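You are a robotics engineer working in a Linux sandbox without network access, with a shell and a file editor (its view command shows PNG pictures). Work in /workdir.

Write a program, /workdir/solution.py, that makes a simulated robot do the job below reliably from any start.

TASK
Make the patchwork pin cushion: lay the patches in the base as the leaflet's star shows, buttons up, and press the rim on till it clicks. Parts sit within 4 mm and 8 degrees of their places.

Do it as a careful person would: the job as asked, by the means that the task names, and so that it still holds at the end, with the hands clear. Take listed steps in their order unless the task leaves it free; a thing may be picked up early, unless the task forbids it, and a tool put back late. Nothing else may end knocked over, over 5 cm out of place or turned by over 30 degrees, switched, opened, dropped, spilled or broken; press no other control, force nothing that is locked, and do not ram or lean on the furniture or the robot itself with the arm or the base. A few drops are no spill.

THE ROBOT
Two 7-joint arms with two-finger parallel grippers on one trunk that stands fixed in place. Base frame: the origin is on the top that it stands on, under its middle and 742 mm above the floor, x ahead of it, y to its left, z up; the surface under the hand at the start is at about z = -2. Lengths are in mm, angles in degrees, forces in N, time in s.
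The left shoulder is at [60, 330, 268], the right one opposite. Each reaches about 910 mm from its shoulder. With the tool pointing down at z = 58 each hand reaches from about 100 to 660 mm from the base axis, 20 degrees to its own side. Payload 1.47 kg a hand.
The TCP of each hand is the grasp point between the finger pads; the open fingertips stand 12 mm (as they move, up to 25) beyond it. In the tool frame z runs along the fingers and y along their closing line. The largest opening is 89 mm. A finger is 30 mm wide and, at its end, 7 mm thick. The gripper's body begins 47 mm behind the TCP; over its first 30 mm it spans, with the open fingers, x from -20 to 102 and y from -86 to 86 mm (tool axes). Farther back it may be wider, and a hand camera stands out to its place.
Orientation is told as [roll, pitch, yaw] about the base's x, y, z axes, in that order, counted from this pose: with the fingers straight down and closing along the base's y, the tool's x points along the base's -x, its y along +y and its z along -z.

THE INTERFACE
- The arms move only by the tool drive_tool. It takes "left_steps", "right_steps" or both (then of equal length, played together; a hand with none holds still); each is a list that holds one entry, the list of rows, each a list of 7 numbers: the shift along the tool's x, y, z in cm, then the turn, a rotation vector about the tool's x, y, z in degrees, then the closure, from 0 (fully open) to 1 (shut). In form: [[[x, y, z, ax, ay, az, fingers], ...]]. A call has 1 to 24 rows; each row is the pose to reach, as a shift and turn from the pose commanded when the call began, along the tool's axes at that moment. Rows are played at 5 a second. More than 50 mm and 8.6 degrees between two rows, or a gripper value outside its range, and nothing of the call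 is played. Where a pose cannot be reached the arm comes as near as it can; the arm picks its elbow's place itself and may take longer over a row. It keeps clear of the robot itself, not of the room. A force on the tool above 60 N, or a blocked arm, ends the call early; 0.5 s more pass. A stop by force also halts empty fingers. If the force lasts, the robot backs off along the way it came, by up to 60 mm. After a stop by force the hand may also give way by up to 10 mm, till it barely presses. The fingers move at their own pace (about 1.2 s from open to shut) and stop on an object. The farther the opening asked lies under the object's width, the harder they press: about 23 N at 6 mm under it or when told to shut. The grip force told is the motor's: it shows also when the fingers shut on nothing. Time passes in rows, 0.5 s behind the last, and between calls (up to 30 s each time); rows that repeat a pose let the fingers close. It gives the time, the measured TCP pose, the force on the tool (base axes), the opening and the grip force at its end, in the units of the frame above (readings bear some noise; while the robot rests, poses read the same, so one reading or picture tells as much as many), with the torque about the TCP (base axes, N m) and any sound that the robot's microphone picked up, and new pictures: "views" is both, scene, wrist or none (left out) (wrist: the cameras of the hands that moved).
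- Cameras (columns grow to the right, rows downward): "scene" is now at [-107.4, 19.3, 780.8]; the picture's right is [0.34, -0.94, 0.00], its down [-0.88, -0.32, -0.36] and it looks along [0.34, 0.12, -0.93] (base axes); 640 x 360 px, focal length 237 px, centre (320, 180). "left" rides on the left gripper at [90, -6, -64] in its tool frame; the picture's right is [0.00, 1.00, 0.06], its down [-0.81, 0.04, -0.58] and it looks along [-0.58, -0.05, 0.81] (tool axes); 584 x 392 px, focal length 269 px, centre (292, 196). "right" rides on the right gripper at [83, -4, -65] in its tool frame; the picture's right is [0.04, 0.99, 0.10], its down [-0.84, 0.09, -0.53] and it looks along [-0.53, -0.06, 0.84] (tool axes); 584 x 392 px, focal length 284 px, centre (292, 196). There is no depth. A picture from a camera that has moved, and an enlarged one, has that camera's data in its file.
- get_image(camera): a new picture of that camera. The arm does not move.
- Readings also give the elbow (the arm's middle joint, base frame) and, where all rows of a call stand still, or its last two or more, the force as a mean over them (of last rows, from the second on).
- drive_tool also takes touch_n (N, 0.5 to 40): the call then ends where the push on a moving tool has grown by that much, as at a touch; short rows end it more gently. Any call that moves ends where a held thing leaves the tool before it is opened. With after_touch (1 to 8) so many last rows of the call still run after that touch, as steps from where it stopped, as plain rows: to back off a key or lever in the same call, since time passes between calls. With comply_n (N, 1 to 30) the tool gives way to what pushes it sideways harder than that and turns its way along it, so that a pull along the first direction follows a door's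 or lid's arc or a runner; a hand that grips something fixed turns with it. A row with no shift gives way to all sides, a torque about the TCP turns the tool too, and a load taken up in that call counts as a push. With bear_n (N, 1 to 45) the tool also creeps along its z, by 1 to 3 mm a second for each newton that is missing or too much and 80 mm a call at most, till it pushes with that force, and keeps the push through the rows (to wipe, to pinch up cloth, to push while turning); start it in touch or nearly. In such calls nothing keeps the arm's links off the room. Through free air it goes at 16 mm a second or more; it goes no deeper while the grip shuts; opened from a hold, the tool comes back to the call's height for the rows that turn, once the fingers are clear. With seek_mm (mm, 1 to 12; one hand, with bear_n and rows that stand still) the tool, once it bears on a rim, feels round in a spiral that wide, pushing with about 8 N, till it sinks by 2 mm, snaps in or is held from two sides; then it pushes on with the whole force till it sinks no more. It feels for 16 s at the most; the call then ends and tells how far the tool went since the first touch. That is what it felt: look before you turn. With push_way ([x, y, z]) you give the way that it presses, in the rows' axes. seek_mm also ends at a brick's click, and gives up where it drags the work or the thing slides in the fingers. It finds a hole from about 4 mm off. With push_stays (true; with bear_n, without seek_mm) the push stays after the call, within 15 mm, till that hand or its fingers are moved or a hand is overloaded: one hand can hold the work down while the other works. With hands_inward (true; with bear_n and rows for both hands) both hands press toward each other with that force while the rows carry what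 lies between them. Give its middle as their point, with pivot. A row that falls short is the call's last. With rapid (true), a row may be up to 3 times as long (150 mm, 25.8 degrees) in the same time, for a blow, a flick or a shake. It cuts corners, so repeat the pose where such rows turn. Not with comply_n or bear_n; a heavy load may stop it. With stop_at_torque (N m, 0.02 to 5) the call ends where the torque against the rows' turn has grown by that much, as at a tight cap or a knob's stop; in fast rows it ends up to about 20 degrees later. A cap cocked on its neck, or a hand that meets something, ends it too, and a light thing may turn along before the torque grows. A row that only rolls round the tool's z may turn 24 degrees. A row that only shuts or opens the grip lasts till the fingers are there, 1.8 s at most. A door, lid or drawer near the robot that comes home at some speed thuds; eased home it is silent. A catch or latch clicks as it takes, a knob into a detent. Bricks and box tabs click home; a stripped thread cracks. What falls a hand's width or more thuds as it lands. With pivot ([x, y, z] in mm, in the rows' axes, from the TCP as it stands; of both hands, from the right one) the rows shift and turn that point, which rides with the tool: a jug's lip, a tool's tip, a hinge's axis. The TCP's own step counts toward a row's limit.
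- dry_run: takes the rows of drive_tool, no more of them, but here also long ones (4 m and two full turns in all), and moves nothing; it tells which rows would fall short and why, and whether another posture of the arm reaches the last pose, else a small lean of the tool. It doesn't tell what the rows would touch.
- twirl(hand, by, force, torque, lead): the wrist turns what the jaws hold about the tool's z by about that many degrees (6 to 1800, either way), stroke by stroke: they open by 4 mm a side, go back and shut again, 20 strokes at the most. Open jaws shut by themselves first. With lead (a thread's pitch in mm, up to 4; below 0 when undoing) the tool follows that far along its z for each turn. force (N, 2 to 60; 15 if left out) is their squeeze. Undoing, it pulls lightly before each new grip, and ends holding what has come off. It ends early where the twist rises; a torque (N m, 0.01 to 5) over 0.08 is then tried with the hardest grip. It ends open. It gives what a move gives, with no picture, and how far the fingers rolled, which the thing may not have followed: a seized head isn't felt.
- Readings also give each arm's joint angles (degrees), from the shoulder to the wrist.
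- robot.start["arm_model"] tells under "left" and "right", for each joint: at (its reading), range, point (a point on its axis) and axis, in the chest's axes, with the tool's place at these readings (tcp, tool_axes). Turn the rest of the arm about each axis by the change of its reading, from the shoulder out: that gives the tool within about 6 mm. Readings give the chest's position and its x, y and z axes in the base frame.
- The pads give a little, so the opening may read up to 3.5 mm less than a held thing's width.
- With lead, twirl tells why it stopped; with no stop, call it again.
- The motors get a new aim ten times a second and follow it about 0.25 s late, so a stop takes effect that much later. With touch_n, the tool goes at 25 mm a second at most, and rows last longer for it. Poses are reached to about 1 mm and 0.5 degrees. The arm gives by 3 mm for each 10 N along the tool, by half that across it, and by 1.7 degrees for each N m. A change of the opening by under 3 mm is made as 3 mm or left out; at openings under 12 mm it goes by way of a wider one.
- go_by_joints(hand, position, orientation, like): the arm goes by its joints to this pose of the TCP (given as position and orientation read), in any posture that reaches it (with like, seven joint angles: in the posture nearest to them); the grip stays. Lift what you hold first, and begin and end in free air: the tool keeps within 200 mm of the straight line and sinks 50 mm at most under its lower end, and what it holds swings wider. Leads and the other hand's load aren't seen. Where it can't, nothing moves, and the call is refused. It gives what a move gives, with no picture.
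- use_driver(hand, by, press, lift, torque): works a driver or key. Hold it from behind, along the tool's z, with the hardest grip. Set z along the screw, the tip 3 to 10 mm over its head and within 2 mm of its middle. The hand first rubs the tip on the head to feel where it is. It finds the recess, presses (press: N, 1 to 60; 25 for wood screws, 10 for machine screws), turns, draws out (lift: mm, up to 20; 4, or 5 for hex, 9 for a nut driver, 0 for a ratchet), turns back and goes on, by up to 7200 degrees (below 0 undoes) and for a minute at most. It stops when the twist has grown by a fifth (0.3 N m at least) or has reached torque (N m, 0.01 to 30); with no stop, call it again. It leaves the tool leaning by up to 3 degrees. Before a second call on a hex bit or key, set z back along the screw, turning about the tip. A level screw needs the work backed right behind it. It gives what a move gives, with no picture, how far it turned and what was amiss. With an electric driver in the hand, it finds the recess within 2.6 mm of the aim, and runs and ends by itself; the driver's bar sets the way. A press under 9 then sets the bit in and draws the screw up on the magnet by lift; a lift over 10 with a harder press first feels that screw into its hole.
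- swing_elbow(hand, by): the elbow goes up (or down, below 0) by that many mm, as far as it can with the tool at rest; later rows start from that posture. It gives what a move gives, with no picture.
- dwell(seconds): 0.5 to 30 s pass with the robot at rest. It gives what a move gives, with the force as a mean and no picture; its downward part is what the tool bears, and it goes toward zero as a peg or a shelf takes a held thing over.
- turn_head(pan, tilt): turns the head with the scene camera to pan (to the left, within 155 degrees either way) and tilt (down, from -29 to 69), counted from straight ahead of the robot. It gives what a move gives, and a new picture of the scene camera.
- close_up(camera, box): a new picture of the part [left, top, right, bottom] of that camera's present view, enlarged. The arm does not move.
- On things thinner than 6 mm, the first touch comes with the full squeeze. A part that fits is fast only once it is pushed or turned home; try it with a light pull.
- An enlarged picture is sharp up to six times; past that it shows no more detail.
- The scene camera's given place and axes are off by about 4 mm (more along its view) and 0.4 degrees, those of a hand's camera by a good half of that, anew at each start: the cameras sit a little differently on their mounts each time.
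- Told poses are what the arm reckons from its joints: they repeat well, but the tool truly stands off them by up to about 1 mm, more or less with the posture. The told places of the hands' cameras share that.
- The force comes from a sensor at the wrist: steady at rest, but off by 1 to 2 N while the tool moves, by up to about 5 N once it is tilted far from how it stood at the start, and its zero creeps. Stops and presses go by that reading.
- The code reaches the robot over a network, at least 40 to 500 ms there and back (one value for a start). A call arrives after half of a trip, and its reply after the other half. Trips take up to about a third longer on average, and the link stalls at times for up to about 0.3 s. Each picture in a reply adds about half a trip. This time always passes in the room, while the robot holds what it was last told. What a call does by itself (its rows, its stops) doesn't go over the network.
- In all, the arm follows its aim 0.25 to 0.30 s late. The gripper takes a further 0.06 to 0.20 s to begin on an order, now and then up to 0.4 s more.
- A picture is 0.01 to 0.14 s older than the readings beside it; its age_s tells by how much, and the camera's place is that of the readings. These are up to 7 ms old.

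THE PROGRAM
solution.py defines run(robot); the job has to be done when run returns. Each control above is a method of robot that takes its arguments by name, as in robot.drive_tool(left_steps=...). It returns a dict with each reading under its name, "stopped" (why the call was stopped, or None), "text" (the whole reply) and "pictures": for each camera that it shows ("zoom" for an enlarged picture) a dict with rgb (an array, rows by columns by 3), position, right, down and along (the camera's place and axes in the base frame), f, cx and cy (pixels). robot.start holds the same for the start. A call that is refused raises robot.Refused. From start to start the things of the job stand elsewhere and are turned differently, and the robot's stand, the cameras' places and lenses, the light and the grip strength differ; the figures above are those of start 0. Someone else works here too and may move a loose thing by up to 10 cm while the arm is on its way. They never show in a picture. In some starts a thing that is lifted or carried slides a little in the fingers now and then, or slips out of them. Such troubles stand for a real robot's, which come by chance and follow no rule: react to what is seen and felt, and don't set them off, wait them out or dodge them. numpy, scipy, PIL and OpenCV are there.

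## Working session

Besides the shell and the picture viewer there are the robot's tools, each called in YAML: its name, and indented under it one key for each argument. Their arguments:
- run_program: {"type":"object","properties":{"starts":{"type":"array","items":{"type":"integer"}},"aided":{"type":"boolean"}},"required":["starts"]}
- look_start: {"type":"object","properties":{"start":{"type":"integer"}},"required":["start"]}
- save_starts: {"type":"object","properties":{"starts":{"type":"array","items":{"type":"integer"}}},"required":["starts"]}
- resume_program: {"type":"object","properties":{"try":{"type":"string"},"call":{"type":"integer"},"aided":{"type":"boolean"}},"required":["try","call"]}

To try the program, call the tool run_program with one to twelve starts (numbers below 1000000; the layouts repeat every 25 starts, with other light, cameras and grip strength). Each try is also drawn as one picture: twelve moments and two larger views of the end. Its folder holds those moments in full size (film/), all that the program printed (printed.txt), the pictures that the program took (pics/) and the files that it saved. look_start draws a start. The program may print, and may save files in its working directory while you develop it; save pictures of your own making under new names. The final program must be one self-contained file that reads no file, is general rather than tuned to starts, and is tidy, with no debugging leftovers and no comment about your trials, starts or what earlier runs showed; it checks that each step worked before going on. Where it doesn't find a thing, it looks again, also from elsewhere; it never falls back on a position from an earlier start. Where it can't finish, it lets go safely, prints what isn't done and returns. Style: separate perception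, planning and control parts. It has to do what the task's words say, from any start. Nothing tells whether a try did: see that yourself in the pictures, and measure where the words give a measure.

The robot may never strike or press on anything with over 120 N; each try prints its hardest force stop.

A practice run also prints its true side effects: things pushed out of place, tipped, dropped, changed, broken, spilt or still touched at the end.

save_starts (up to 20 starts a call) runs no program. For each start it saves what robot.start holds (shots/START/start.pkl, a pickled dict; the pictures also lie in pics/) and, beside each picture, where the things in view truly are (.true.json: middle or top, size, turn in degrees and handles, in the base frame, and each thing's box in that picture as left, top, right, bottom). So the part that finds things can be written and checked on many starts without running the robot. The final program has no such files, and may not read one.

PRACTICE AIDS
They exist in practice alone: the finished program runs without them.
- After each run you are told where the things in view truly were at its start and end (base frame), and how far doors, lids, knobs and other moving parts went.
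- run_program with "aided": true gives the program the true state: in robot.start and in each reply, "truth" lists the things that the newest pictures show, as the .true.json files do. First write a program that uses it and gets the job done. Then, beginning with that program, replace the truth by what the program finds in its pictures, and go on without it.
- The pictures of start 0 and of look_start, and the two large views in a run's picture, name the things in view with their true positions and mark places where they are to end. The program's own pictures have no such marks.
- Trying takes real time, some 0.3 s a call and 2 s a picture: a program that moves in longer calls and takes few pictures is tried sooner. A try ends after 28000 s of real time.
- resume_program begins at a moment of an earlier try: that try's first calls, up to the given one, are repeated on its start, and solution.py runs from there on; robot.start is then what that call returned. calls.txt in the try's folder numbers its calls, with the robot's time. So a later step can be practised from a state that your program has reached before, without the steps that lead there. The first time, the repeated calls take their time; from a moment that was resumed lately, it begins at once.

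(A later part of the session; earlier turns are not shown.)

```bash
cd /workdir && cat src/40_kin* src/42_room* src/44_plan*
```

```text
# ---------------------------------------------------------------------------------------------
# Planning
# ---------------------------------------------------------------------------------------------

class Kinematics:
    """One arm's chain, taken from the robot's own arm model, and its bulk as spheres."""

    FLANGE = np.diag([-1.0, -1.0, 1.0])
    # Link (0 is the fixed foot, 7 the tool), middle in that link's frame, radius.
    SPHERES = (
        (0, (0, 0, -250), 64), (0, (0, 0, -190), 52), (0, (0, 0, -130), 52),
        (1, (0, 0, -70), 54), (1, (0, -12, 0), 58), (1, (0, 40, 0), 54), (2, (0, 78, 0), 54),
        (2, (0, 88, 60), 46), (2, (0, 84, 125), 50), (2, (0, 40, 125), 54), (2, (0, 0, 145), 54),
        (3, (0, 0, 205), 50), (3, (30, 0, 255), 54), (3, (52, 0, 293), 52),
        (4, (0, -38, 0), 48), (4, (0, -75, 0), 48), (4, (-35, -84, 50), 42),
        (4, (-72, -76, 105), 46), (4, (-77, -38, 110), 46),
        (4, (-77, 0, 130), 46), (4, (-77, 0, 185), 44),
        (5, (0, 0, -115), 44), (5, (0, -35, -65), 40), (5, (0, -48, 0), 44),
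        (6, (0, 5, 0), 45), (6, (-45, 0, -10), 48), (6, (-76, 0, -20), 48),
        (6, (-76, 0, 40), 44), (6, (-76, 0, 85), 44),
        (7, (0, 0, -125), 48), (7, (0, 25, -90), 40), (7, (0, -25, -90), 40),
        (7, (55, 0, -115), 32), (7, (80, 22, -75), 30), (7, (80, -22, -75), 30),
        (7, (0, 32, -45), 26), (7, (0, -32, -45), 26), (7, (0, 0, -5), 34),
    )

    def __init__(self, model, chest):
        points, axes = [], []
        unwound = Pose(np.zeros(3), np.eye(3))
        for point, axis, reading in zip(model["point"], model["axis"], model["at"]):
            points.append(unwound.out(point))
            axes.append(unwound.R @ axis)
            back = from_rotvec(-reading * unit(np.array(axis)))
            unwound = unwound @ Pose(point - back @ point, back)
        self.signs = np.sign(np.sum(axes, axis=1))
        self.range = np.array(model["range"], float)
        self.shoulder = points[0] + chest
        self.upper = points[3] - points[0]
        self.fore = points[4] - points[3]
        self.hand = unwound.out(model["tcp"]) - points[4]
        self.links, middles, self.radii = (np.array(c) for c in zip(*self.SPHERES))
        self.middles = middles * [1, self.signs[0], 1]  # the two arms mirror each other

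    def frames(self, joints):
        """Origins (n, 8, 3) and axes (n, 8, 3, 3) of all links for n postures."""
        angles = np.atleast_2d(joints) * self.signs
        axes = [np.broadcast_to(np.eye(3), (len(angles), 3, 3))]
        for i in range(7):
            axes.append(axes[-1] @ turn(1 if i % 2 else 2, angles[:, i]))
        axes[7] = axes[7] @ self.FLANGE
        shoulder = np.broadcast_to(self.shoulder, (len(angles), 3))
        elbow = shoulder + axes[3] @ self.upper
        wrist = elbow + axes[4] @ self.fore
        tcp = wrist + axes[6] @ self.hand
        return np.stack([shoulder] * 4 + [elbow, wrist, wrist, tcp], 1), np.stack(axes, 1)

    def tool(self, joints):
        origins, axes = self.frames(joints)
        return Pose(origins[0, 7], axes[0, 7])

    def spheres(self, joints):
        """Middles (n, spheres, 3) of the arm's spheres for n postures."""
        origins, axes = self.frames(joints)
        return origins[:, self.links] + np.einsum("nkij,kj->nki", axes[:, self.links], self.middles)

    def postures(self, pose, step=2.0, spare=3.0):
        """A sample (n, 7) of all postures that reach a tool pose inside the joints' ranges."""
        flange = pose.R @ self.FLANGE
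        seen = flange.T @ (self.shoulder - pose.p)
        q7 = wrap(np.arange(-180.0, 180.0, step) - heading(seen))
        back = turn(2, q7) @ seen + self.hand
        upper, fore = length(self.upper), length(self.fore)
        cosine = (length(back) ** 2 - upper ** 2 - fore ** 2) / (2 * upper * fore)
        straight = np.arctan2(self.upper[0], self.upper[2]) - np.arctan2(self.fore[0], self.fore[2])
        q4 = np.degrees(straight + np.arccos(np.clip(cosine, -1, 1)))
        behind = -(turn(1, -q4) @ self.upper) - self.fore
        sine = -back[:, 1] / behind[:, 0]
        good = (np.abs(cosine) < 0.995) & (np.abs(sine) < 1)
        q5 = np.degrees(np.arcsin(sine[good]))
        q5 = np.concatenate([q5, 180.0 - q5])
        q4, q7, back, behind = (np.concatenate([v[good]] * 2) for v in (q4, q7, back, behind))
        q6 = np.degrees(np.arctan2(behind[:, 0] * np.cos(np.radians(q5)), behind[:, 2])
                        - np.arctan2(back[:, 0], back[:, 2]))
        m = flange @ turn(2, -q7) @ turn(1, -q6) @ turn(2, -q5) @ turn(1, -q4)
        q1 = np.degrees(np.arctan2(m[:, 1, 2], m[:, 0, 2]))
        q2 = np.degrees(np.arccos(np.clip(m[:, 2, 2], -1, 1)))
        q3 = np.degrees(np.arctan2(m[:, 2, 1], -m[:, 2, 0]))
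        found = np.concatenate([np.stack([q1, q2, q3, q4, q5, q6, q7], 1),
                                np.stack([q1 + 180, -q2, q3 + 180, q4, q5, q6, q7], 1)])
        found = wrap(found * self.signs)
        inside = (found > self.range[:, 0] + spare) & (found < self.range[:, 1] - spare)
        return found[inside.all(axis=1) & (np.abs(found[:, 2]) < 120.0)]  # the elbow stays on top


LEAFLET = (Block(Pose(np.array([0.0, -19.0, 134.0]), turn(0, -30.3)), (210, 3, 151)),
           Block(Pose(np.array([0.0, 45.0, 95.0]), turn(0, 16.7)), (126, 15, 100)))


class Room:
    """The free space of one arm: it keeps off the table's things, the other arm and itself."""

    def __init__(self, kinematics, scene, other_arm, load=np.zeros((0, 3))):
        self.kinematics, self.load = kinematics, load
        self.table, self.base = scene.table, scene.first("base")
        self.bodies = [other_arm, HEAD, *POST]
        if scene.leaflet is not None:
            self.bodies += [replace(block, pose=scene.leaflet @ block.pose) for block in LEAFLET]
        links = np.concatenate([kinematics.links, np.full(len(load), 8)])
        self.radii = np.concatenate([kinematics.radii, np.zeros(len(load))])
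        self.margins = np.select([links == 0, links <= 2], [-np.inf, 12.0], 24.0)
        self.hand = links >= 7
        self.fingers = np.arange(len(links)) >= len(kinematics.links) - 3
        self.heights = np.select([links <= 2, links <= 6], [-np.inf, 75.0], 50.0)
        near, far = links[:, None], links[None]
        self.pairs = np.nonzero((near <= 2) & (far >= 5) | (near <= 4) & (far >= 7))

    def spare(self, postures, working=False):
        """The room left in each posture; at work, fingers and load may go down to the table."""
        origins, axes = self.kinematics.frames(postures)
        spheres = np.concatenate([self.kinematics.spheres(postures),
                                  origins[:, 7:] + self.load @ axes[:, 7].swapaxes(1, 2)], axis=1)
        gaps = np.min([body.distance(spheres) for body in self.bodies], axis=0)
        gaps -= np.where(working & self.hand, 14.0, self.margins)
        height = spheres[..., 2] - self.table - np.where(working & self.fingers, -np.inf, self.heights)
        inside = WORK_RADIUS - apart(spheres, self.base.pose.p) if self.base else -np.inf
        aloft = np.minimum(height - 220.0, 680.0 - apart(spheres, self.kinematics.shoulder))
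        gaps = np.minimum(np.minimum(gaps, height), np.maximum(inside, aloft)) - self.radii
        a, b = self.pairs
        own = length(spheres[:, a] - spheres[:, b]) - self.radii[a] - self.radii[b] - 12.0
        return np.minimum(gaps.min(axis=1), own.min(axis=1))

    def strain(self, postures):
        """How awkward postures are: twisted, stretched or near a joint's end."""
        low, high = self.kinematics.range.T
        to_end = np.minimum(postures - low, high - postures)
        return (0.25 * np.abs(postures[:, 2]) + 0.2 * np.abs(postures[:, 4])
                + 4.0 * np.maximum(18.0 - to_end, 0.0).sum(axis=1)
                + 4.0 * np.maximum(58.0 - postures[:, 3], 0.0)
                + 0.5 * np.maximum(15.0 - postures[:, 5], 0.0))

    def ways_in(self, high, low):
        """The postures at the pose `high` that can go straight on to `low`, and their costs."""
        above, below = self.kinematics.postures(high), self.kinematics.postures(low)
        if not len(above) or not len(below):
            return np.zeros((0, 7)), np.zeros(0)
        leeway = np.array([20.0, 50.0, 25.0, 70.0, 30.0, 50.0, 30.0])
        change = cdist(above / leeway, below / leeway)
        below = below[change.argmin(axis=1)]
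        cost = np.maximum(self.strain(above), self.strain(below)) + 1e3 * (change.min(axis=1) > 1.3)
        best = np.argsort(cost)[:120:2]
        above, below, cost = above[best], below[best], cost[best]
        spare = np.minimum(self.spare(above, working=True), self.spare(below, working=True))
        good = (spare > 0.0) & (cost < 1e3)
        return above[good], (cost + 3.0 * np.maximum(25.0 - spare, 0.0))[good]


JOINT_WEIGHTS = np.array([1.0, 1.0, 0.8, 0.8, 0.5, 0.5, 0.3])


def travel(starts, goals):
    """The effort (starts, goals) of going from each posture to each other."""
    return cdist(np.atleast_2d(starts) * JOINT_WEIGHTS, np.atleast_2d(goals) * JOINT_WEIGHTS)


class Router:
    """Finds a chain of straight joint moves between two postures."""

    def __init__(self, room, start, goal):
        self.room, self.start, self.goal = room, start, goal
        self.least = min(0.0, room.spare(np.array([start, goal])).min() - 1.0)
        self.random = np.random.default_rng(0)

    def sweep(self, a, b):
        return np.linspace(a, b, int(travel(a, b)[0, 0] / 2.0) + 3)

    def trace(self, a, b):
        return self.room.kinematics.frames(self.sweep(a, b))[0][:, 7]

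    def passable(self, a, b):
        return self.room.spare(self.sweep(a, b)).min() > self.least

    def effort(self, path):
        """Short ways and low ways are best: what slips should not fall far."""
        traces = [self.trace(a, b) for a, b in zip(path, path[1:])]
        return (sum(travel(a, b)[0, 0] for a, b in zip(path, path[1:]))
                + sum(length(np.diff(t, axis=0) * [0.2, 0.2, 0.6]).sum() for t in traces))

    def detour(self):
        """A way over a single posture between, if there is one."""
        spreads = np.repeat([3.0, 8.0, 20.0, 40.0], 60)[:, None]
        vias = (self.start + self.goal) / 2 + spreads * self.random.normal(size=(len(spreads), 7))
        vias = self.within_range(vias)
        paths = [[self.start, via, self.goal] for via in vias[self.room.spare(vias) > 0.0]]
        return next((path for path in sorted(paths, key=self.effort)
                     if self.passable(*path[:2]) and self.passable(*path[1:])), None)

    def within_range(self, postures):
        return np.clip(postures, *(self.room.kinematics.range + [6.0, -6.0]).T)

    def explore(self):
        """Grows random trees from both ends till they see each other."""
        trees = [[[self.start]], [[self.goal]]]
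        for attempt in range(3000):
            own, other = trees[attempt % 2], trees[1 - attempt % 2]
            between = self.start + self.random.random() * (self.goal - self.start)
            aim = self.within_range(between + self.random.normal(0.0, 45.0, 7))
            branch = own[travel([path[-1] for path in own], aim).argmin()]
            step = (aim - branch[-1]) * min(1.0, 20.0 / travel(branch[-1], aim)[0, 0])
            if self.passable(branch[-1], branch[-1] + step):
                own.append(branch + [branch[-1] + step])
                back = other[travel([path[-1] for path in other], own[-1][-1]).argmin()]
                if self.passable(own[-1][-1], back[-1]):
                    return (own[-1] + back[::-1])[::1 if attempt % 2 == 0 else -1]
        return None

    def tighten(self, path):
        for _ in range(40 * (len(path) - 1)):
            i = self.random.integers(1, len(path) - 1)
            before, via, after = path[i - 1:i + 2]
            if len(path) > 3 and self.passable(before, after):
                del path[i]
                continue
            pull = self.random.random() * ((before + after) / 2 - via)
            moved = self.within_range(via + pull * self.random.integers(0, 2, 7)
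                                      + self.random.normal(0.0, 2.0, 7))
            if (self.effort([before, moved, after]) < self.effort([before, via, after])
                    and self.passable(before, moved) and self.passable(moved, after)):
                path[i] = moved
        return path

    def hops(self, a, b):
        """Splits a move till the tool keeps near the straight line in each part."""
        trace = self.trace(a, b)
        bow = length(trace - np.linspace(trace[0], trace[-1], len(trace))).max()
        if bow < 130.0 and trace[:, 2].min() > min(trace[0, 2], trace[-1, 2]) - 30.0:
            return [b]
        return self.hops(a, (a + b) / 2) + self.hops((a + b) / 2, b)

    def route(self):
        """The postures to go through, or None."""
        path = [self.start, self.goal]
        if not self.passable(*path):
            path = self.detour() or self.explore()
            if path is None:
                return None
            path = self.tighten(path)
        return [hop for a, b in zip(path, path[1:]) for hop in self.hops(a, b)]


LIFT = 68.0    # how far over its resting place a part is looked at and carried
TIP_GAP = 1.2  # between gripping fingers and the top of the patch


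def parked(joints, shoulder=25.0):
    """The posture in which an arm waits, upright and turned outwards."""
    return np.array([shoulder, -18.0, max(-90.0 - shoulder, -165.0), 92.0, 0.0, 80.0,
                     np.clip(joints[6], -90.0, 90.0)])


@dataclass(frozen=True, eq=False)
class Grip:
    """A way to hold a part: the tool's pose in the part's frame."""
    tool: Pose
    cost: float
    exact: bool  # whether the part can go straight into the cushion when it is held like this

    def approach(self, pose):
        """The tool's pose before it moves in on a part that lies at this pose."""
        return (pose @ self.tool).backed(LIFT / max(-self.tool.R[2, 2], 0.55))


def button_grips(shape):
    """Grips on the button; when the tool leans, the fingers' lower corners take it."""
    grips = []
    for pitch, yaw in itertools.product((0, -12, 15, 30, 42, 52, 62), range(-180, 180, 15)):
        corner = [-FINGER_HALF * np.clip(pitch / 42.0, -1.0, 1.0), 0.0, FINGER_TIP]
        tool = Pose.tool(np.zeros(3), yaw + 180.0, pitch)
        lowest = tool.out([[x, 0.0, FINGER_TIP] for x in (-FINGER_HALF, FINGER_HALF)])[:, 2].min()
        tool = tool.moved(at_height(-tool.out(corner), PATCH_TOP + TIP_GAP - lowest))
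        # Beside a triangle the fingers have room only when they close along its long side.
        fits = shape is SQUARE or abs(wrap(yaw, 180.0)) <= 15
        awry = 0.0 if shape is SQUARE else 1.0 * min(abs(wrap(yaw, 180.0)), 15) + 50.0 * (abs(yaw) > 90)
        grips.append(Grip(tool, 2.5 * abs(pitch) + 30.0 * (pitch < 0) + awry, fits and pitch <= 30))
    return grips


def rim_grips():
    """Grips across a bar, at the stretch where no button will stand near it."""
    return [Grip(Pose.flat(np.zeros(3), side) @ Pose.tool((-21.0, BAR_MIDDLE, RIM_TOP + FINGER_TIP - 8.0), yaw),
                 0.0 if yaw else 40.0, True)
            for side in (0, 90, 180, 270) for yaw in (0, 180)]


@dataclass(frozen=True, eq=False)
class Visit:
    """A hand, pose and posture for the station of this index."""
    hand: str
    pose: Pose
    posture: np.ndarray
    index: int
    cost: float


@dataclass(frozen=True, eq=False)
class Transfer:
    """How a part is to be moved: picked from where, held how, and to which poses."""
    pick: Visit
    grip: Grip
    targets: list
    cost: float


class Planner:
    """Chooses hands, grips, postures and ways for the scene as it is known."""

    def __init__(self, kinematics, scene):
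        self.kinematics, self.scene = kinematics, scene
        self.shunned = []  # hands and postures in which the work could not go on

    def room(self, hand, joints, load=np.zeros((0, 3)), alone=False):
        """The room of one arm; `alone` reckons with the other arm parked."""
        other = HANDS[1 - HANDS.index(hand)]
        arm = self.kinematics[other]
        posture = parked(joints[other]) if alone else joints[other]
        bulk = Balls(arm.spheres(posture)[0], arm.radii + 20.0 * (arm.links == 0))
        return Room(self.kinematics[hand], self.scene, bulk, load)

    def handy(self, place):
        """Whether a hand can come straight down on a place, turned any way."""
        reaches = [apart(place, arm.shoulder) for arm in self.kinematics.values()]
        return place[0] > 170.0 and 225.0 < min(reaches) < 560.0

    def visits(self, joints, stations, hands=HANDS, load=np.zeros((0, 3))):
        """The visits to those stations (high pose, low pose, cost) that are in reach, best first."""
        found = []
        for hand in hands:
            room = self.room(hand, joints, load, alone=True)
            for index, (high, low, extra) in enumerate(stations):
                postures, costs = room.ways_in(high, low)
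                if len(load):  # the wrist must not turn over with something in the fingers
                    steady = np.abs(postures[:, 4] - joints[hand][4]) < 100.0
                    postures, costs = postures[steady], costs[steady]
                if len(postures):
                    costs = costs + extra + 0.3 * travel(joints[hand], postures)[0]
                    costs += sum(300.0 * (travel(posture, postures)[0] < 25.0)
                                 for its_hand, posture in self.shunned if its_hand == hand)
                    found.append(Visit(hand, high, postures[costs.argmin()], index, costs.min()))
        return sorted(found, key=lambda visit: visit.cost)

    def deliveries(self, hand, joints, shape, hold, targets):
        """Visits that bring a held part to any of the targets; hold is the tool in its frame."""
        stations = [(hover_pose(shape, target, hold), target @ hold, 0.0) for target in targets]
        return self.visits(joints, stations, [hand], load_points(shape, hold))

    def transfers(self, joints, part, targets, exact):
        """The best ways to move a part to one of the targets, or to its like by a turn."""
        grips = rim_grips() if part.kind == "rim" else button_grips(part.shape)
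        grips = [grip for grip in grips if grip.exact or not exact]
        targets = [target.spun(yaw) for target in targets for yaw in np.arange(0, 360, part.shape.period)]
        stations = [(grip.approach(part.pose), part.pose @ grip.tool, grip.cost) for grip in grips]
        found = []
        for pick in self.visits(joints, stations):
            if len(found) >= 4 and pick.cost + 30.0 > min(transfer.cost for transfer in found):
                break
            grip, then = grips[pick.index], {**joints, pick.hand: pick.posture}
            for end in self.deliveries(pick.hand, then, part.shape, grip.tool, targets)[:1]:
                swing = max(0.0, travel(pick.posture, end.posture)[0, 0] - 110.0)
                found.append(Transfer(pick, grip, targets, pick.cost + end.cost + 2.0 * swing))
        return sorted(found, key=lambda transfer: transfer.cost)

    def looks(self, joints, point, distance, first_yaw=0.0):
        """Visits from which a hand's camera has a clear view of a point."""
        bodies = self.scene.fixtures() + [Balls(arm.spheres(joints[hand])[0, :5], arm.radii[:5])
                                          for hand, arm in self.kinematics.items()]
        around = point + at_height(circle(40.0, 6), 0.0)
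        stations = []
        for pitch, yaw in itertools.product((20.0, 45.0), np.arange(0.0, 360.0, 30.0) + first_yaw):
            tool = Pose.tool(point, yaw, pitch)
            tool = tool.moved(-tool.R @ (HAND_CAMERA + distance * CLEAR_SIGHT))
            covered = hidden(around, tool.out(HAND_CAMERA), bodies).sum()
            stations.append((tool, tool, pitch + 60.0 * covered))
        return self.visits(joints, stations)

    def descents(self, joints, tools, height):
        """Visits from which a hand can come straight down to one of some poses."""
        return self.visits(joints, [(tool.raised(height), tool, 0.0) for tool in tools])

    def corners(self):
        """The base's two pairs of opposite corners, as turns from its x.

        First comes the pair in line with the nearer arm: that arm's give leaves both fingers bearing.
        """
        base = self.scene.base
        shoulder = min((arm.shoulder for arm in self.kinematics.values()),
                       key=lambda shoulder: abs(apart(shoulder, base.p) - 480.0))
        bearing = heading(base.p - shoulder) - base.yaw
        return sorted([(45.0, 225.0), (135.0, 315.0)], key=lambda pair: abs(wrap(pair[0] - bearing, 180.0)))

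    def route(self, hand, joints, goal, load=np.zeros((0, 3))):
        return Router(self.room(hand, joints, load), joints[hand], goal).route()


def load_points(shape, hold):
    """A held part's lower outline in the tool's frame."""
    return hold.into(at_height(shape.plan[:24, 0], 0.0))


def hover_pose(shape, target, hold):
    """The tool's pose over a target; the rim is held aside, or it would hide the base's walls."""
    aside = 34.0 * np.sign(hold.out(HAND_CAMERA)) if shape is SHAPES["rim"] else np.zeros(3)
    return target @ hold.moved(at_height(aside, LIFT - 10.0))
```

```bash
cd /workdir && cat src/50_arm* src/60_job*
```

```text
# ---------------------------------------------------------------------------------------------
# Control
# ---------------------------------------------------------------------------------------------

AJAR = 23.0  # the opening with which the fingers pass over a button
GRIP = 7.0   # asked for, it squeezes any of the parts firmly
PINCH = 12.0  # holds a soft triangle's button without curling the patch
RAKE = 16.0  # the opening at which the two fingertips span a square


class Setback(Exception):
    """A step did not work; it may be tried again."""


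class Shortfall(Setback):
    """An arm could not reach a pose from the posture that it is in."""

    def __init__(self, arm):
        super().__init__(f"the {arm.hand} arm fell short")
        self.hand, self.posture = arm.hand, arm.joints


class Link:
    """The robot, its latest readings, and whether it has heard a click."""

    def __init__(self, robot):
        self.robot, self.readings, self.clicked = robot, dict(robot.start), False

    def call(self, control, **arguments):
        try:
            reply = getattr(self.robot, control)(**arguments)
        except self.robot.Refused as refusal:
            raise Setback(f"{control} was refused: {refusal}") from refusal
        self.readings.update(reply)
        self.clicked |= any(word in str(reply.get("heard")) for word in ("click", "snap"))
        return reply

    def close_up(self, camera, view, points):
        """An enlarged picture of some points; `view` is the camera's whole present view."""
        zoom = View.of(self.call("close_up", camera=camera, box=view.box(points))["pictures"]["zoom"])
        return replace(zoom, blockers=view.blockers)


class Arm:
    """One arm with its gripper and camera."""

    def __init__(self, link, hand):
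        self.link, self.hand = link, hand
        start = link.readings
        self.kinematics = Kinematics(start["arm_model"][hand], start["chest position"])
        self.aim, self.asked = self.pose, self.opening
        self.lens = View.of(start["pictures"][hand])
        self.mount = self.pose.inverse() @ self.lens.camera
        self.camera_error = None

    def reading(self, name):
        return np.array(self.link.readings[f"{self.hand}_{name}"], float)

    @property
    def pose(self):
        axes = Rotation.from_euler("xyz", self.reading("orientation"), degrees=True).as_matrix()
        return Pose(self.reading("position"), axes @ TOOL_DOWN)

    @property
    def joints(self):
        return self.reading("joint angles")

    @property
    def opening(self):
        return float(self.reading("opening"))

    def bulk(self, count=None):
        return Balls(self.kinematics.spheres(self.joints)[0, :count], self.kinematics.radii[:count] + 4.0)

    def calibrate(self, view):
        """Finds the camera's true place from where it shows the fingers."""
        tool = self.pose
        fit = fit_edges(view, finger_shape(self.opening), tool, (9, 7, 9, 0, 0, 0), tool.R)
        if fit.score > 0.6:
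            self.camera_error = tool.into(fit.pose.p)

    def look(self, points=None):
        """A picture from the hand's camera, enlarged on some points if any are given."""
        tool = self.pose
        if points is None:
            view = View.of(self.link.call("get_image", camera=self.hand)["pictures"][self.hand])
        else:
            view = self.link.close_up(self.hand, replace(self.lens, camera=tool @ self.mount), points)
        if self.camera_error is None:
            return view
        view = replace(view, camera=view.camera.moved(-tool.R @ self.camera_error))
        return view.behind([self.bulk(11), *finger_bulk(tool, self.opening)])

    def play(self, poses, **options):
        """Drives through poses, one to a row; gives the reason if the arm was stopped."""
        closure = float(np.clip(1.0 - self.asked / WIDEST, 0.0, 1.0))
        for first in range(0, len(poses), 24):
            steps = [self.aim.inverse() @ pose for pose in poses[first:first + 24]]
            rows = [[*(step.p / 10).tolist(), *to_rotvec(step.R).tolist(), closure] for step in steps]
            reply = self.link.call("drive_tool", **{f"{self.hand}_steps": [rows]}, **options)
            self.arrive(self.aim @ steps[-1], reply["stopped"])
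            if reply["stopped"]:
                return reply["stopped"]
            if "out of reach" in reply["text"]:
                raise Shortfall(self)
        return None

    def arrive(self, aim, stopped):
        """Rows count from the commanded pose, so that is kept as long as the arm follows it."""
        shift, swing = aim.gap(self.pose)
        self.aim = self.pose if stopped or shift > 2.0 or swing > 1.0 else aim

    def line(self, poses, step):
        rows = []
        for a, b in zip((self.aim, *poses), poses):
            shift, swing = a.gap(b)
            count = int(max(shift / step, swing / 5.0)) + 1
            rows += [a.towards(b, (i + 1) / count) for i in range(count)]
        return rows

    def move(self, *poses, step=14.0):
        """Straight moves through free air."""
        stopped = self.play(self.line(poses, step) + [poses[-1]])
        if stopped:
            raise Setback(stopped)

    def feel(self, pose, step=1.8, force=3.0):
        """Goes slowly towards a pose; tells whether something was touched on the way."""
        stopped = self.play(self.line((pose,), step), touch_n=force)
        if stopped and "left the tool" in stopped:
            raise Setback(stopped)
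        return bool(stopped)

    def bear(self, force):
        self.play([self.aim] * 14, bear_n=force)

    def back_off(self, pose):
        """Leaves a press; the robot may halt once as the fingers come free."""
        self.play(self.line((pose,), 10.0))
        self.move(pose)

    def set_opening(self, opening):
        if opening != self.asked:
            self.asked = opening
            self.play([self.aim])

    def follow(self, postures, goal):
        """Goes by the joints through postures, the last of which is at the pose `goal`."""
        poses = [self.kinematics.tool(posture) for posture in postures[:-1]] + [goal]
        for posture, pose in zip(postures, poses):
            angles = Rotation.from_matrix(pose.R @ TOOL_DOWN).as_euler("xyz", degrees=True)
            stopped = self.link.call("go_by_joints", hand=self.hand, position=pose.p.tolist(),
                                     orientation=angles.tolist(), like=posture.tolist())["stopped"]
            self.arrive(pose, stopped)
            if stopped:
                raise Setback(stopped)


@dataclass(eq=False)
class Load:
    """A part in a hand; hold is the tool's pose in the part's frame."""
    arm: Arm
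    part: Part
    hold: Pose

    @property
    def pose(self):
        return self.arm.pose @ self.hold.inverse()

    @property
    def points(self):
        return load_points(self.part.shape, self.hold)


def surroundings(pose, radius):
    return pose.out(np.concatenate([at_height(circle(radius), z) for z in (0.0, BUTTON_TOP)]))


class Worker:
    """The robot's skills: getting about, looking, picking up, putting down and pressing."""

    def __init__(self, robot):
        self.link, self.scene, self.load = Link(robot), Scene(), None
        self.arms = {hand: Arm(self.link, hand) for hand in HANDS}
        self.planner = Planner({hand: arm.kinematics for hand, arm in self.arms.items()}, self.scene)
        self.busy = set(HANDS)
        self.random = np.random.default_rng(0)

    @property
    def joints(self):
        return {hand: arm.joints for hand, arm in self.arms.items()}

    def go(self, arm, posture, pose):
        points = self.load.points if self.load and self.load.arm is arm else np.zeros((0, 3))
        postures = self.planner.route(arm.hand, self.joints, posture, points)
        if postures is None:
            raise Setback(f"the {arm.hand} arm has no free way")
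        arm.follow(postures, pose)

    def park(self, hands=HANDS):
        """Till the leaflet is found the shoulders stay as they are: they swing below its top."""
        for arm in (self.arms[hand] for hand in hands if hand in self.busy):
            posture = parked(arm.joints, arm.joints[0] if self.scene.leaflet is None else 25.0)
            self.go(arm, posture, arm.kinematics.tool(posture))
            if self.scene.leaflet is not None:
                self.busy.discard(arm.hand)

    def visit(self, visits):
        """Makes the first of the visits that proves possible, and gives it."""
        trouble = Setback("the place is out of reach")
        for visit in visits[:5]:
            try:
                self.park([hand for hand in HANDS if hand != visit.hand])
                self.busy.add(visit.hand)
                self.go(self.arms[visit.hand], visit.posture, visit.pose)
                return visit
            except Setback as setback:
                TRACE('visit failed', setback, visit.posture)
                trouble = setback
                self.planner.shunned.append((visit.hand, visit.posture))
                self.check_load()
        raise trouble

    def get_ready(self):
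        for arm in self.arms.values():
            arm.calibrate(arm.lens)
            arm.asked = WIDEST if arm.camera_error is None else AJAR
            arm.move(arm.aim.raised(max(0.0, 345.0 - arm.aim.p[2])), step=25.0)
            for _ in range(3):
                if arm.camera_error is None:
                    arm.move(arm.aim.spun(25.0))
                    arm.calibrate(arm.look())
            if arm.camera_error is None:
                arm.camera_error = np.zeros(3)
            arm.set_opening(AJAR)

    def survey(self):
        """Looks over the whole table with the head's camera, the arms out of its way."""
        scene = self.scene
        self.park(sorted(HANDS, key=lambda hand: -abs(self.arms[hand].pose.p[1])))
        view = View.of(self.link.call("turn_head", pan=0.0, tilt=62.0)["pictures"]["scene"])
        view = view.behind(arm.bulk() for arm in self.arms.values())
        rough = find_leaflet(view, scene.table).pose
        zoom = self.link.close_up("scene", view, rough.out(1.15 * SHAPES["leaflet"].edges))
        scene.leaflet = fit_edges(zoom, SHAPES["leaflet"], rough, (15, 30, 8, 0, 0, 4), rough.R).pose
        view = view.behind(scene.fixtures())
        frames = find_parts(view, ("base", "rim"), scene.table + BOARD, scene.spots.reshape(-1, 3))
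        areas = [surroundings(frame.pose, 170.0) for frame in frames[:3]]
        areas += [at_height(list(itertools.product(xs, ys)), 10.0)
                  for xs in ((-130, 290), (190, 630), (530, 1040)) for ys in ((-620, 60), (-60, 620))]
        for area in areas:
            scene.take_in(self.link.close_up("scene", view, area))
        TRACE('survey', rough, scene.leaflet, scene.missing())

    def look_out(self):
        """Looks with a hand's camera where missing parts are likeliest."""
        spot = self.scene.next_spot()
        visits = self.planner.looks(self.joints, spot, self.random.uniform(260.0, 320.0),
                                    self.random.uniform(0.0, 30.0))
        if visits:
            arm = self.arms[self.visit(visits).hand]
            view = arm.look(surroundings(Pose.flat(spot, 0.0), 170.0))
            self.scene.take_in(self.obstructed(view, arm))
        TRACE('look_out', spot, len(visits), self.scene.missing())

    def obstructed(self, view, arm):
        others = [other.bulk() for other in self.arms.values() if other is not arm]
        return view.behind(self.scene.fixtures() + others)

    def search(self, kinds, looks):
        """Looks about till all parts of these kinds are known, or the looks are used up."""
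        for count in range(looks):
            if not set(kinds) & set(self.scene.missing()):
                return
            if self.scene.first("base") is None or count % 4 == 3:
                self.survey()
            else:
                self.look_out()

    def inspect(self, arm, part):
        """Measures a part from close by and gives the view; if it is not there, it counts as lost."""
        area = surroundings(part.pose, part.shape.radius + 25.0)
        view = self.obstructed(arm.look(area), arm)
        fit = self.scene.measure_loose(view, part, area)
        TRACE('inspect', part.kind, part.pose, fit)
        if fit.score < 0.45:
            self.scene.lose(part)
            self.scene.refuted.append(part)
            raise Setback(f"{part.name} is not where it was seen")
        part.pose, part.score = part.shape.alike(fit.pose, part.pose), CERTAIN
        return view

    def close_in(self, arm, part, grip, view):
        """Brings the fingers round a part; they feel for a patch's top to be sure of its height."""
        for _ in range(2):
            at = part.pose @ grip.tool
            slant = 1.0 / -at.R[2, 2]
            arm.move(at.backed(18.0 * slant))
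            if part.kind not in STAR:
                if not arm.feel(at):
                    return
                break
            touched = arm.feel(at.backed(-(BOARD + 4.0) * slant))
            rise = arm.pose.p[2] + TIP_GAP - at.p[2]
            TRACE('pick touch', touched, rise, 180-grip.tool.tilt)
            if not touched or rise > BOARD + 2.0:
                break
            if abs(rise) < 2.5:
                return arm.move(at.raised(max(rise, 0.0)))
            arm.move(at.backed(18.0 * slant))
            part.pose = fit_on_level(view, part.shape, part.pose, part.pose.p[2] + rise).pose
        arm.move(grip.approach(part.pose))
        raise Setback(f"the fingers did not come down on {part.name} as they should")

    def grasp(self, part, transfers):
        """Takes hold of a part by one of the transfers, and gives that transfer."""
        visit = self.visit([transfer.pick for transfer in transfers])
        transfer = next(transfer for transfer in transfers if transfer.pick is visit)
        arm, grip = self.arms[visit.hand], transfer.grip
        arm.set_opening(AJAR if part.kind in STAR else BAR_WIDTH + 12.0)
        view = self.inspect(arm, part)
        above = grip.approach(part.pose)
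        shift, swing = above.gap(visit.pose)
        if shift > 22.0 or swing > 14.0:
            raise Setback(f"{part.name} lies otherwise than planned for")
        self.close_in(arm, part, grip, view)
        arm.set_opening(PINCH if part.shape is TRIANGLE else GRIP)
        hold = part.pose.inverse() @ arm.pose
        across = hold.R[:, 1]  # the fingers draw the part to their middle
        self.load = Load(arm, part, hold.moved(across * (across @ (grip.tool.p - hold.p))))
        TRACE('gripped', arm.opening, arm.reading('grip_force'), self.load.pose)
        return transfer

    def pick(self, part, transfers):
        """Picks a part up by one of the transfers, and gives that transfer's targets."""
        transfer = self.grasp(part, transfers)
        self.scene.take(part)
        self.load.arm.move(self.load.arm.aim.raised(14.0), transfer.grip.approach(part.pose), step=10.0)
        return transfer.targets

    def nudge(self, part, goal):
        """Slides a laid patch to a pose by its button."""
        self.grasp(part, self.planner.transfers(self.joints, part, [goal], True))
        self.slide(part.shape.alike(goal, part.pose))
        self.release()

    def check_load(self):
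        """Squeezes the load to feel whether it is still there; if not, it counts as lost."""
        if self.load is None:
            return
        load, asked = self.load, self.load.arm.asked
        load.arm.set_opening(GRIP)
        load.arm.play([load.arm.aim] * 3)
        if load.arm.opening > GRIP + 2.0:
            return load.arm.set_opening(asked)
        self.load = None
        load.arm.set_opening(AJAR)
        load.part.pose = load.pose
        self.scene.lose(load.part)
        raise Setback(f"{load.part.name} slipped out of the fingers")

    def measure_load(self):
        """Finds how the held part sits in the fingers now."""
        load, tool, shape = self.load, self.load.arm.pose, self.load.part.shape
        view = load.arm.look(surroundings(load.pose, shape.radius + 8.0))
        level = turn(2, tool.yaw)
        if load.part.kind in STAR:
            plain = fit_edges(view, shape, load.pose, (5, 1.5, 0, 0, 0, 8), level)
            fit = fit_tilt(view, shape, plain, (6, 1, 6, 2, 14, 4), level)
        else:
            fit = fit_edges(view, shape, load.pose, (6, 2, 10, 7, 4, 2), level)
        TRACE('load', fit, load.pose.inverse() @ fit.pose)
        if fit.score < 0.35 or colour_share(view, load.part.kind, fit.pose) < 0.4:
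            raise Setback(f"{load.part.name} is not seen clearly in the fingers")
        load.hold = fit.pose.inverse() @ tool

    def measure_base(self, arm, leeway):
        """Finds the base anew with a hand's camera, by its rim if that is on; gives the view."""
        scene, base = self.scene, self.scene.first("base")
        frame = next((part for part in scene.laid() if part.kind == "rim"), base)
        view = arm.look(frame.pose.out((1.05 + leeway / 90.0) * frame.shape.edges))
        held = [Part(self.load.part.kind, self.load.pose)] if self.load else []
        clear = view.behind(solid for part in scene.laid() + held if part is not frame
                            for solid in part.bulk())
        fit = fit_edges(clear, frame.shape, frame.pose, (leeway, leeway, 0.6 * leeway, 0, 0, 0.2 * leeway))
        TRACE('base', fit, frame.pose.inverse() @ fit.pose)
        if fit.score < 0.36:
            scene.lose(base)
            raise Setback("the base is not where it was seen")
        if frame is base:
            scene.move_base(fit.pose)
        return view

    def look_at_base(self):
        base = self.scene.first("base")
        if base is None:
            raise Setback("the base is nowhere to be seen")
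        visit = self.visit(self.planner.looks(self.joints, base.pose.p + WALL_TOP * UP, 250.0))
        return self.measure_base(self.arms[visit.hand], 25.0)

    def deliver(self, targets):
        """Carries the load till it hovers over one of the targets, and gives that one's index."""
        load = self.load
        visit = self.visit(self.planner.deliveries(load.arm.hand, self.joints, load.part.shape,
                                                   load.hold, targets))
        return visit.index

    def lower(self, target, height, below=3.0):
        """Lowers the load onto a target from some height; gives how far above it it touched."""
        arm, hold = self.load.arm, self.load.hold
        arm.move((target @ hold).raised(height))
        arm.feel((target @ hold).raised(-below), step=1.5)
        TRACE('lower', target.inverse() @ self.load.pose, arm.reading('wrist_force'))
        return self.load.pose.p[2] - target.p[2]

    def slide(self, target):
        """Slides the load, which is down, level to a target."""
        arm = self.load.arm
        goal = target @ self.load.hold
        arm.move(Pose(at_height(goal.p, arm.aim.p[2] + 0.5), goal.R), step=2.0)
        TRACE('slid', target.inverse() @ self.load.pose, arm.reading('wrist_force'))

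    def release(self):
        load, self.load = self.load, None
        load.part.pose = load.pose
        load.arm.set_opening(load.arm.opening + 9.0 if load.part.kind == "rim" else AJAR)
        load.arm.move(load.arm.aim.raised(LIFT))

    def put_aside(self, targets):
        """Puts the load down on the board or the table."""
        target = targets[self.deliver(targets)]
        if not -BOARD - 4.0 < self.lower(target, 28.0, BOARD + 5.0) < 8.0:
            self.load.arm.move(self.load.arm.aim.raised(LIFT))
            raise Setback("a spot that looked bare is not")
        self.release()

    def spread(self):
        """Puts the fingertips into the star's middle and edges the red triangles out; gives a view."""
        base = self.scene.base
        tools = [base @ Pose.tool((BASE_FLOOR + 7.5 + FINGER_TIP) * UP, yaw) for yaw in range(0, 360, 90)]
        visit = self.visit(self.planner.descents(self.joints, tools, LIFT))
        arm = self.arms[visit.hand]
        arm.set_opening(RAKE)
        self.measure_base(arm, 6.0)
        tool = self.scene.base @ base.inverse() @ tools[visit.index]
        arm.move(tool.raised(24.0))
        if arm.feel(tool, step=2.2):
            raise Setback("something lies in the middle of the star")
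        reach = MIDDLE_GAP - np.array([FINGER_HALF, arm.opening / 2 + FINGER_THICKNESS, 0.0])
        arm.move(tool)
        for way in direction(np.array([0.0, 180.0, 90.0, 270.0])):
            arm.move(tool, tool.moved(tool.R @ (reach * way)), step=3.5)
            TRACE('spread', tool.into(arm.pose.p), arm.reading('wrist_force'))
        arm.move(tool, step=5.0)
        arm.move(tool.raised(LIFT))
        for part in self.scene.all("red"):
            part.pose = self.scene.base @ part.place.home
        return self.measure_base(arm, 3.0)

    def press(self, corner, force):
        """Presses on the two bars that meet in one of the rim's corners, a finger on each."""
        place = at_height(66.5 * direction(corner), RIM_SEAT + RIM_TOP + OPEN_TIP)
        tools = [self.scene.base @ Pose.tool(place, corner + yaw) for yaw in (0.0, 180.0)]
        visit = self.visit(self.planner.descents(self.joints, tools, 50.0))
        arm, tool = self.arms[visit.hand], tools[visit.index]
        arm.set_opening(WIDEST)
        arm.move(tool.raised(18.0))
        seated = arm.feel(tool.raised(-4.0)) and arm.pose.p[2] < tool.p[2] + 4.0
        TRACE('press touch', arm.hand, corner, arm.pose.p[2] - tool.p[2])
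        if seated:
            arm.bear(force)
        TRACE('press', force, arm.pose.p[2] - tool.p[2], arm.reading('wrist_force'), self.link.clicked)
        arm.back_off(visit.pose)
        if not seated:
            self.scene.first("rim").place = None
            raise Setback("the rim does not sit on the base")
```

```bash
cd /workdir && cat src/70_run* dev/trace.py dev/logger.py dev/tail.py dev/tl.py dev/u.py dev/ed.py
```

```text
class Job:
    """The leaflet's steps, each checked and tried again if need be."""

    def __init__(self, robot):
        self.worker = Worker(robot)
        self.scene, self.planner = self.worker.scene, self.worker.planner
        self.middle_is_open = self.finished = False

    def fetch(self, part):
        """Brings a part over a free place; gives that place and how the part is turned there.

        A patch that cannot be taken in a way fit for that is first moved to a handier spot.
        """
        worker, base, free = self.worker, self.scene.base, self.scene.free_places(part.kind)
        homes = [base @ place.home for place in free]
        transfers = self.planner.transfers(worker.joints, part, homes, True)
        if not transfers and part.kind in STAR:
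            spots = [pose for pose in self.scene.resting_poses(part) if self.planner.handy(pose.p)]
            worker.put_aside(worker.pick(part, self.planner.transfers(worker.joints, part, spots, False)))
            transfers = self.planner.transfers(worker.joints, part, homes, True)
        targets = worker.pick(part, transfers)
        index = worker.deliver(targets)
        return free[index * len(free) // len(targets)], base.inverse() @ targets[index]

    def insert(self, place, home):
        """Lowers the hovering load into its place; where it catches, it is tried a little aside."""
        worker, scene, load = self.worker, self.scene, self.worker.load
        is_patch = load.part.kind in STAR
        worker.measure_load()
        worker.measure_base(load.arm, 6.0)
        for aside in at_height([(0.0, 0.0), *circle(1.5, 6)[[0, 3, 1, 4, 2, 5]]], 0.0):
            entry = home.moved(place.entry + aside)
            over = (scene.base @ entry @ load.hold).raised(PATCH_TOP + 6.0)
            load.arm.move(over.raised(max(load.arm.aim.p[2] - over.p[2], 0.0)), over)
            worker.measure_load()
            if is_patch:
                worker.measure_base(load.arm, 2.0)
            if worker.lower(scene.base @ entry, PATCH_TOP + 4.0) < (3.5 if is_patch else 7.5):
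                if place.snug.any():
                    worker.slide(scene.base @ home.moved(place.snug))
                return worker.release()
            load.arm.move(load.arm.aim.raised(5.0))
        self.middle_is_open = False
        raise Setback(f"{load.part.name} does not go into its place")

    def lay(self, kind):
        worker, scene = self.worker, self.scene
        worker.search([kind], 8)
        if not scene.loose(kind):
            raise Setback(f"{name(kind)} is nowhere to be seen")
        part = min(scene.loose(kind), key=lambda part: apart(part.pose.p, scene.base.p))
        place, home = self.fetch(part)
        arm = worker.load.arm
        self.insert(place, home)
        part.place = place
        self.check([part], worker.measure_base(arm, 3.0), place.snug)

    def check(self, parts, view, shift=0.0):
        """Sees that laid parts lie flat, `shift` from their homes; what does not is put right."""
        worker, scene = self.worker, self.scene
        faulty = [part for part in parts if scene.fault(view, part, shift)]
        if faulty:
            view = worker.look_at_base()
        for part in faulty:
            fault = scene.fault(view, part, shift)
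            if fault == ASKEW and part.kind in STAR:
                worker.nudge(part, scene.base @ part.place.home.moved(shift))
            elif fault:
                part.place = None
            if fault:
                raise Setback(f"{part.name} {fault}")

    def press_rim(self):
        """Presses the rim down at opposite corners till it clicks."""
        worker = self.worker
        worker.link.clicked = False
        for force, rank in ((28.0, 0), (42.0, 1), (45.0, 0)):
            for corner in self.planner.corners()[rank]:
                worker.press(corner, force)
                if worker.link.clicked:
                    return
        raise Setback("the rim does not click")

    def step(self):
        """Does the next thing that is left to do."""
        worker, scene = self.worker, self.scene
        kind = next((kind for kind in PLACES if scene.free_places(kind)), None)
        if scene.base is None or scene.first("base") is None:
            worker.search(KIT, 4)
            worker.look_at_base()
        elif kind == "yellow" and not self.middle_is_open:
            self.check(scene.all("red"), worker.spread())
            self.middle_is_open = True
        elif kind is not None:
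            if kind == "rim":
                self.check(scene.laid(), worker.look_at_base())
            self.lay(kind)
        else:
            self.press_rim()
            self.finished = True

    def clear_hands(self):
        """Lifts the hands clear and puts down what they hold."""
        worker = self.worker
        worker.check_load()
        for arm in worker.arms.values():
            lacking = self.scene.table + 115.0 - arm.aim.p[2]
            if lacking > 5.0:
                arm.move(arm.aim.raised(lacking))
        if worker.load:
            worker.put_aside(self.scene.resting_poses(worker.load.part))

    def work(self):
        """Goes on till the job is done or too much has gone wrong."""
        self.worker.get_ready()
        in_a_row = in_all = 0
        while not self.finished and in_a_row < 16 and in_all < 60:
            try:
                if in_a_row:
                    self.clear_hands()
                self.step()
                in_a_row = 0
                self.planner.shunned.clear()
            except Setback as setback:
                print(f"Setback: {setback}")
                in_a_row, in_all = in_a_row + 1, in_all + 1
                if isinstance(setback, Shortfall):
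                    self.planner.shunned.append((setback.hand, setback.posture))

    def withdraw(self):
        for _ in range(3):
            try:
                self.clear_hands()
                TRACE('final', self.finished and [self.scene.fault(view, part, 0.0) for view in [self.worker.look_at_base()] for part in self.scene.laid()])
                return self.worker.park()
            except Setback as setback:
                print(f"Setback: {setback}")

    def report(self):
        if self.finished:
            return "The pin cushion is made."
        left = [f"{len(self.scene.free_places(kind))} x {kind}" for kind in PLACES if self.scene.free_places(kind)]
        return f"Not done: the rim has not clicked; parts not laid: {', '.join(left) or 'none'}."


def run(robot):
    job = Job(robot)
    job.work()
    job.withdraw()
    print(job.report())

np.set_printoptions(precision=1,suppress=True,linewidth=200)
_tf=[None,0,0.]
def _fmt(x):
    if isinstance(x,Pose): return '<%.1f %.1f %.1f y%.1f t%.1f>'%(*x.p,x.yaw,x.tilt)
    if isinstance(x,Fit): return 'fit%s s%.2f v%.2f'%(_fmt(x.pose),x.score,x.seen)
    if isinstance(x,(float,np.floating)): return '%.1f'%x
    return str(x)
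def TRACE(*a):
    s=' '.join(map(_fmt,a))
    if _tf[0]: _tf[0].write('#%d %.0fs %s\n'%(_tf[1],_tf[2],s)); _tf[0].flush()
    else: _print(s)
_print=print

import pickle as _pk, time as _tm
class Logged:
    def __init__(s,robot):
        s._r=robot; s.start=robot.start; s.Refused=robot.Refused; s._f=open('log.pkl','wb'); s._put('start',{},robot.start)
    def _put(s,name,kw,r):
        r=dict(r)
        if 'pictures' in r: r['pictures']={c:{**{k:v for k,v in p.items() if k!='rgb'},'sum':int(np.asarray(p['rgb']).sum(dtype=np.int64))} for c,p in r['pictures'].items()}
        _pk.dump((name,kw,r),s._f); s._f.flush()
    def __getattr__(s,name):
        f=getattr(s._r,name)
        def g(**kw):
            try: r=f(**kw)
            except s._r.Refused as e: s._put(name,kw,{'refused':str(e)}); raise
            s._put(name,kw,r); return r
        return g

_run=run
def print(*a): TRACE('PRINT',*a); _print(*a)
def run(robot):
    _tf[0]=open('trace.txt','w'); _tf[1]=-1
    put=Logged._put
    def _put(s,n,kw,r): _tf[1]+=1; _tf[2]=r.get('time',_tf[2]); put(s,n,kw,r); r.get('heard') and TRACE('HEARD',r['heard']); (r.get('stopped') and 'as much as was asked' not in r['stopped']) and TRACE('STOP',n,r['stopped'])
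    Logged._put=_put
    _run(Logged(robot))
from sol import *
import u
from head import ori
np.set_printoptions(precision=1,suppress=True,linewidth=200)
def true_part(t):
    c=np.array(t['centre'],float); n=t['name']
    if 'square' in n: return 'sq',Pose.flat(c-13*UP,t['yaw'])
    if 'three' in n: return 'tr',Pose.flat(Pose.flat(c-9*UP,t['yaw']).out([-4.5,-4.5,0]),t['yaw']+45)
    if 'rim' in n: return 'rim',Pose.flat(c-10*UP,t['yaw'])
    if 'cushion base' in n: return 'base',Pose.flat(c-11*UP,t['yaw'])
    if 'leaflet' in n: return 'leaflet',Pose.flat(c-133*UP,t['yaw'])
    if 'board' in n: return 'board',Pose.flat(c-4*UP,t['yaw'])
    return n,Pose.flat(c,0)
def balls(L,r,hands=HANDS,grow=4):
    B=[]
    for h in hands:
        K=Kinematics(L[0][2]['arm_model'][h],L[0][2]['chest position']); B.append(Balls(K.spheres(r[h+'_joint angles'])[0],K.radii+grow))
    return B
def draw(im,v,shape,pose,col=(0,255,0),s=1):
    P=pose.out(shape.outline(pose.into(v.camera.p))); P=P[v.shows(P).all(1)]
    for a,b in ((v.project(P)*s-.5)*16).astype(int): cv2.line(im,tuple(a),tuple(b),col,1,cv2.LINE_AA,4)
import json,cv2,numpy as np
def load(f):
    p=json.load(open(f+'.json')); p={k:(np.array(v) if isinstance(v,list) else v) for k,v in p.items()}; p['rgb']=cv2.imread(f+'.png')[:,:,::-1].copy(); return p
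def proj(p,P):
    d=np.asarray(P,float)-p['position']; z=d@p['along']
    return np.stack([p['cx']+p['f']*(d@p['right'])/z, p['cy']+p['f']*(d@p['down'])/z],-1)
def back(p,uv,z):
    uv=np.asarray(uv,float)
    r=p['along']+((uv[...,0]-p['cx'])/p['f'])[...,None]*p['right']+((uv[...,1]-p['cy'])/p['f'])[...,None]*p['down']
    return p['position']+r*((z-p['position'][2])/r[...,2])[...,None]
def rect(p,c,yaw,half,s):
    a=np.radians(yaw); n=int(2*half*s)
    u,v=np.meshgrid((np.arange(n)+.5)/s-half,half-(np.arange(n)+.5)/s)
    P=np.array(c)+u[...,None]*[np.cos(a),np.sin(a),0]+v[...,None]*[-np.sin(a),np.cos(a),0]
    q=proj(p,P).astype('f4')-.5
    return cv2.remap(p['rgb'],q[...,0],q[...,1],cv2.INTER_CUBIC)
def grid(im,half,s,step):
    im=im.copy(); o=im.copy()
    for k in range(-int(half//step),int(half//step)+1):
        x=int((half+k*step)*s); cv2.line(o,(x,0),(x,9999),(0,255,255),1); cv2.line(o,(0,x),(9999,x),(0,255,255),1)
    return cv2.addWeighted(im,.7,o,.3,0)
def save(f,im): cv2.imwrite(f,np.clip(im,0,255).astype('u1')[:,:,::-1])
import pickle,glob,os
def log(d,pics=True):
    f=open(d+'/log.pkl','rb'); L=[]
    while True:
        try: L.append(pickle.load(f))
        except Exception: break
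    if pics:
        ix=d+'/index.pkl'
        try: S=pickle.load(open(f'/tmp/ix_{os.path.basename(d)}.pkl','rb'))
        except Exception:
            S={int(cv2.imread(x).sum(dtype=np.int64)):os.path.abspath(x) for x in glob.glob(d+'/pics/*.png')}; pickle.dump(S,open(f'/tmp/ix_{os.path.basename(d)}.pkl','wb'))
        class Pic(dict):
            def __missing__(s,k):
                if k=='rgb': return cv2.imread(s['file'])[:,:,::-1].copy()
                raise KeyError(k)
        for n,kw,r in L:
            for c in r.get('pictures',{}):
                r['pictures'][c]=Pic(r['pictures'][c],file=S.get(r['pictures'][c]['sum']))
    return L
def things(L):
    th={}
    for n,kw,r in L:
        for t in r.get('truth') or []: th[(t['name'],tuple(t['centre']))]=t
    return list(th.values())
def sub(f,a,b,n=1):
    p='/workdir/src/'+f; s=open(p).read()
    assert s.count(a)>=1,(f,a)
    assert n==0 or s.count(a)==n,(f,a,s.count(a))
    open(p,'w').write(s.replace(a,b))
def between(f,a,b,new):
    p='/workdir/src/'+f; s=open(p).read(); i=s.index(a); j=s.index(b,i) if b else len(s)
    open(p,'w').write(s[:i]+new+s[j:])
```

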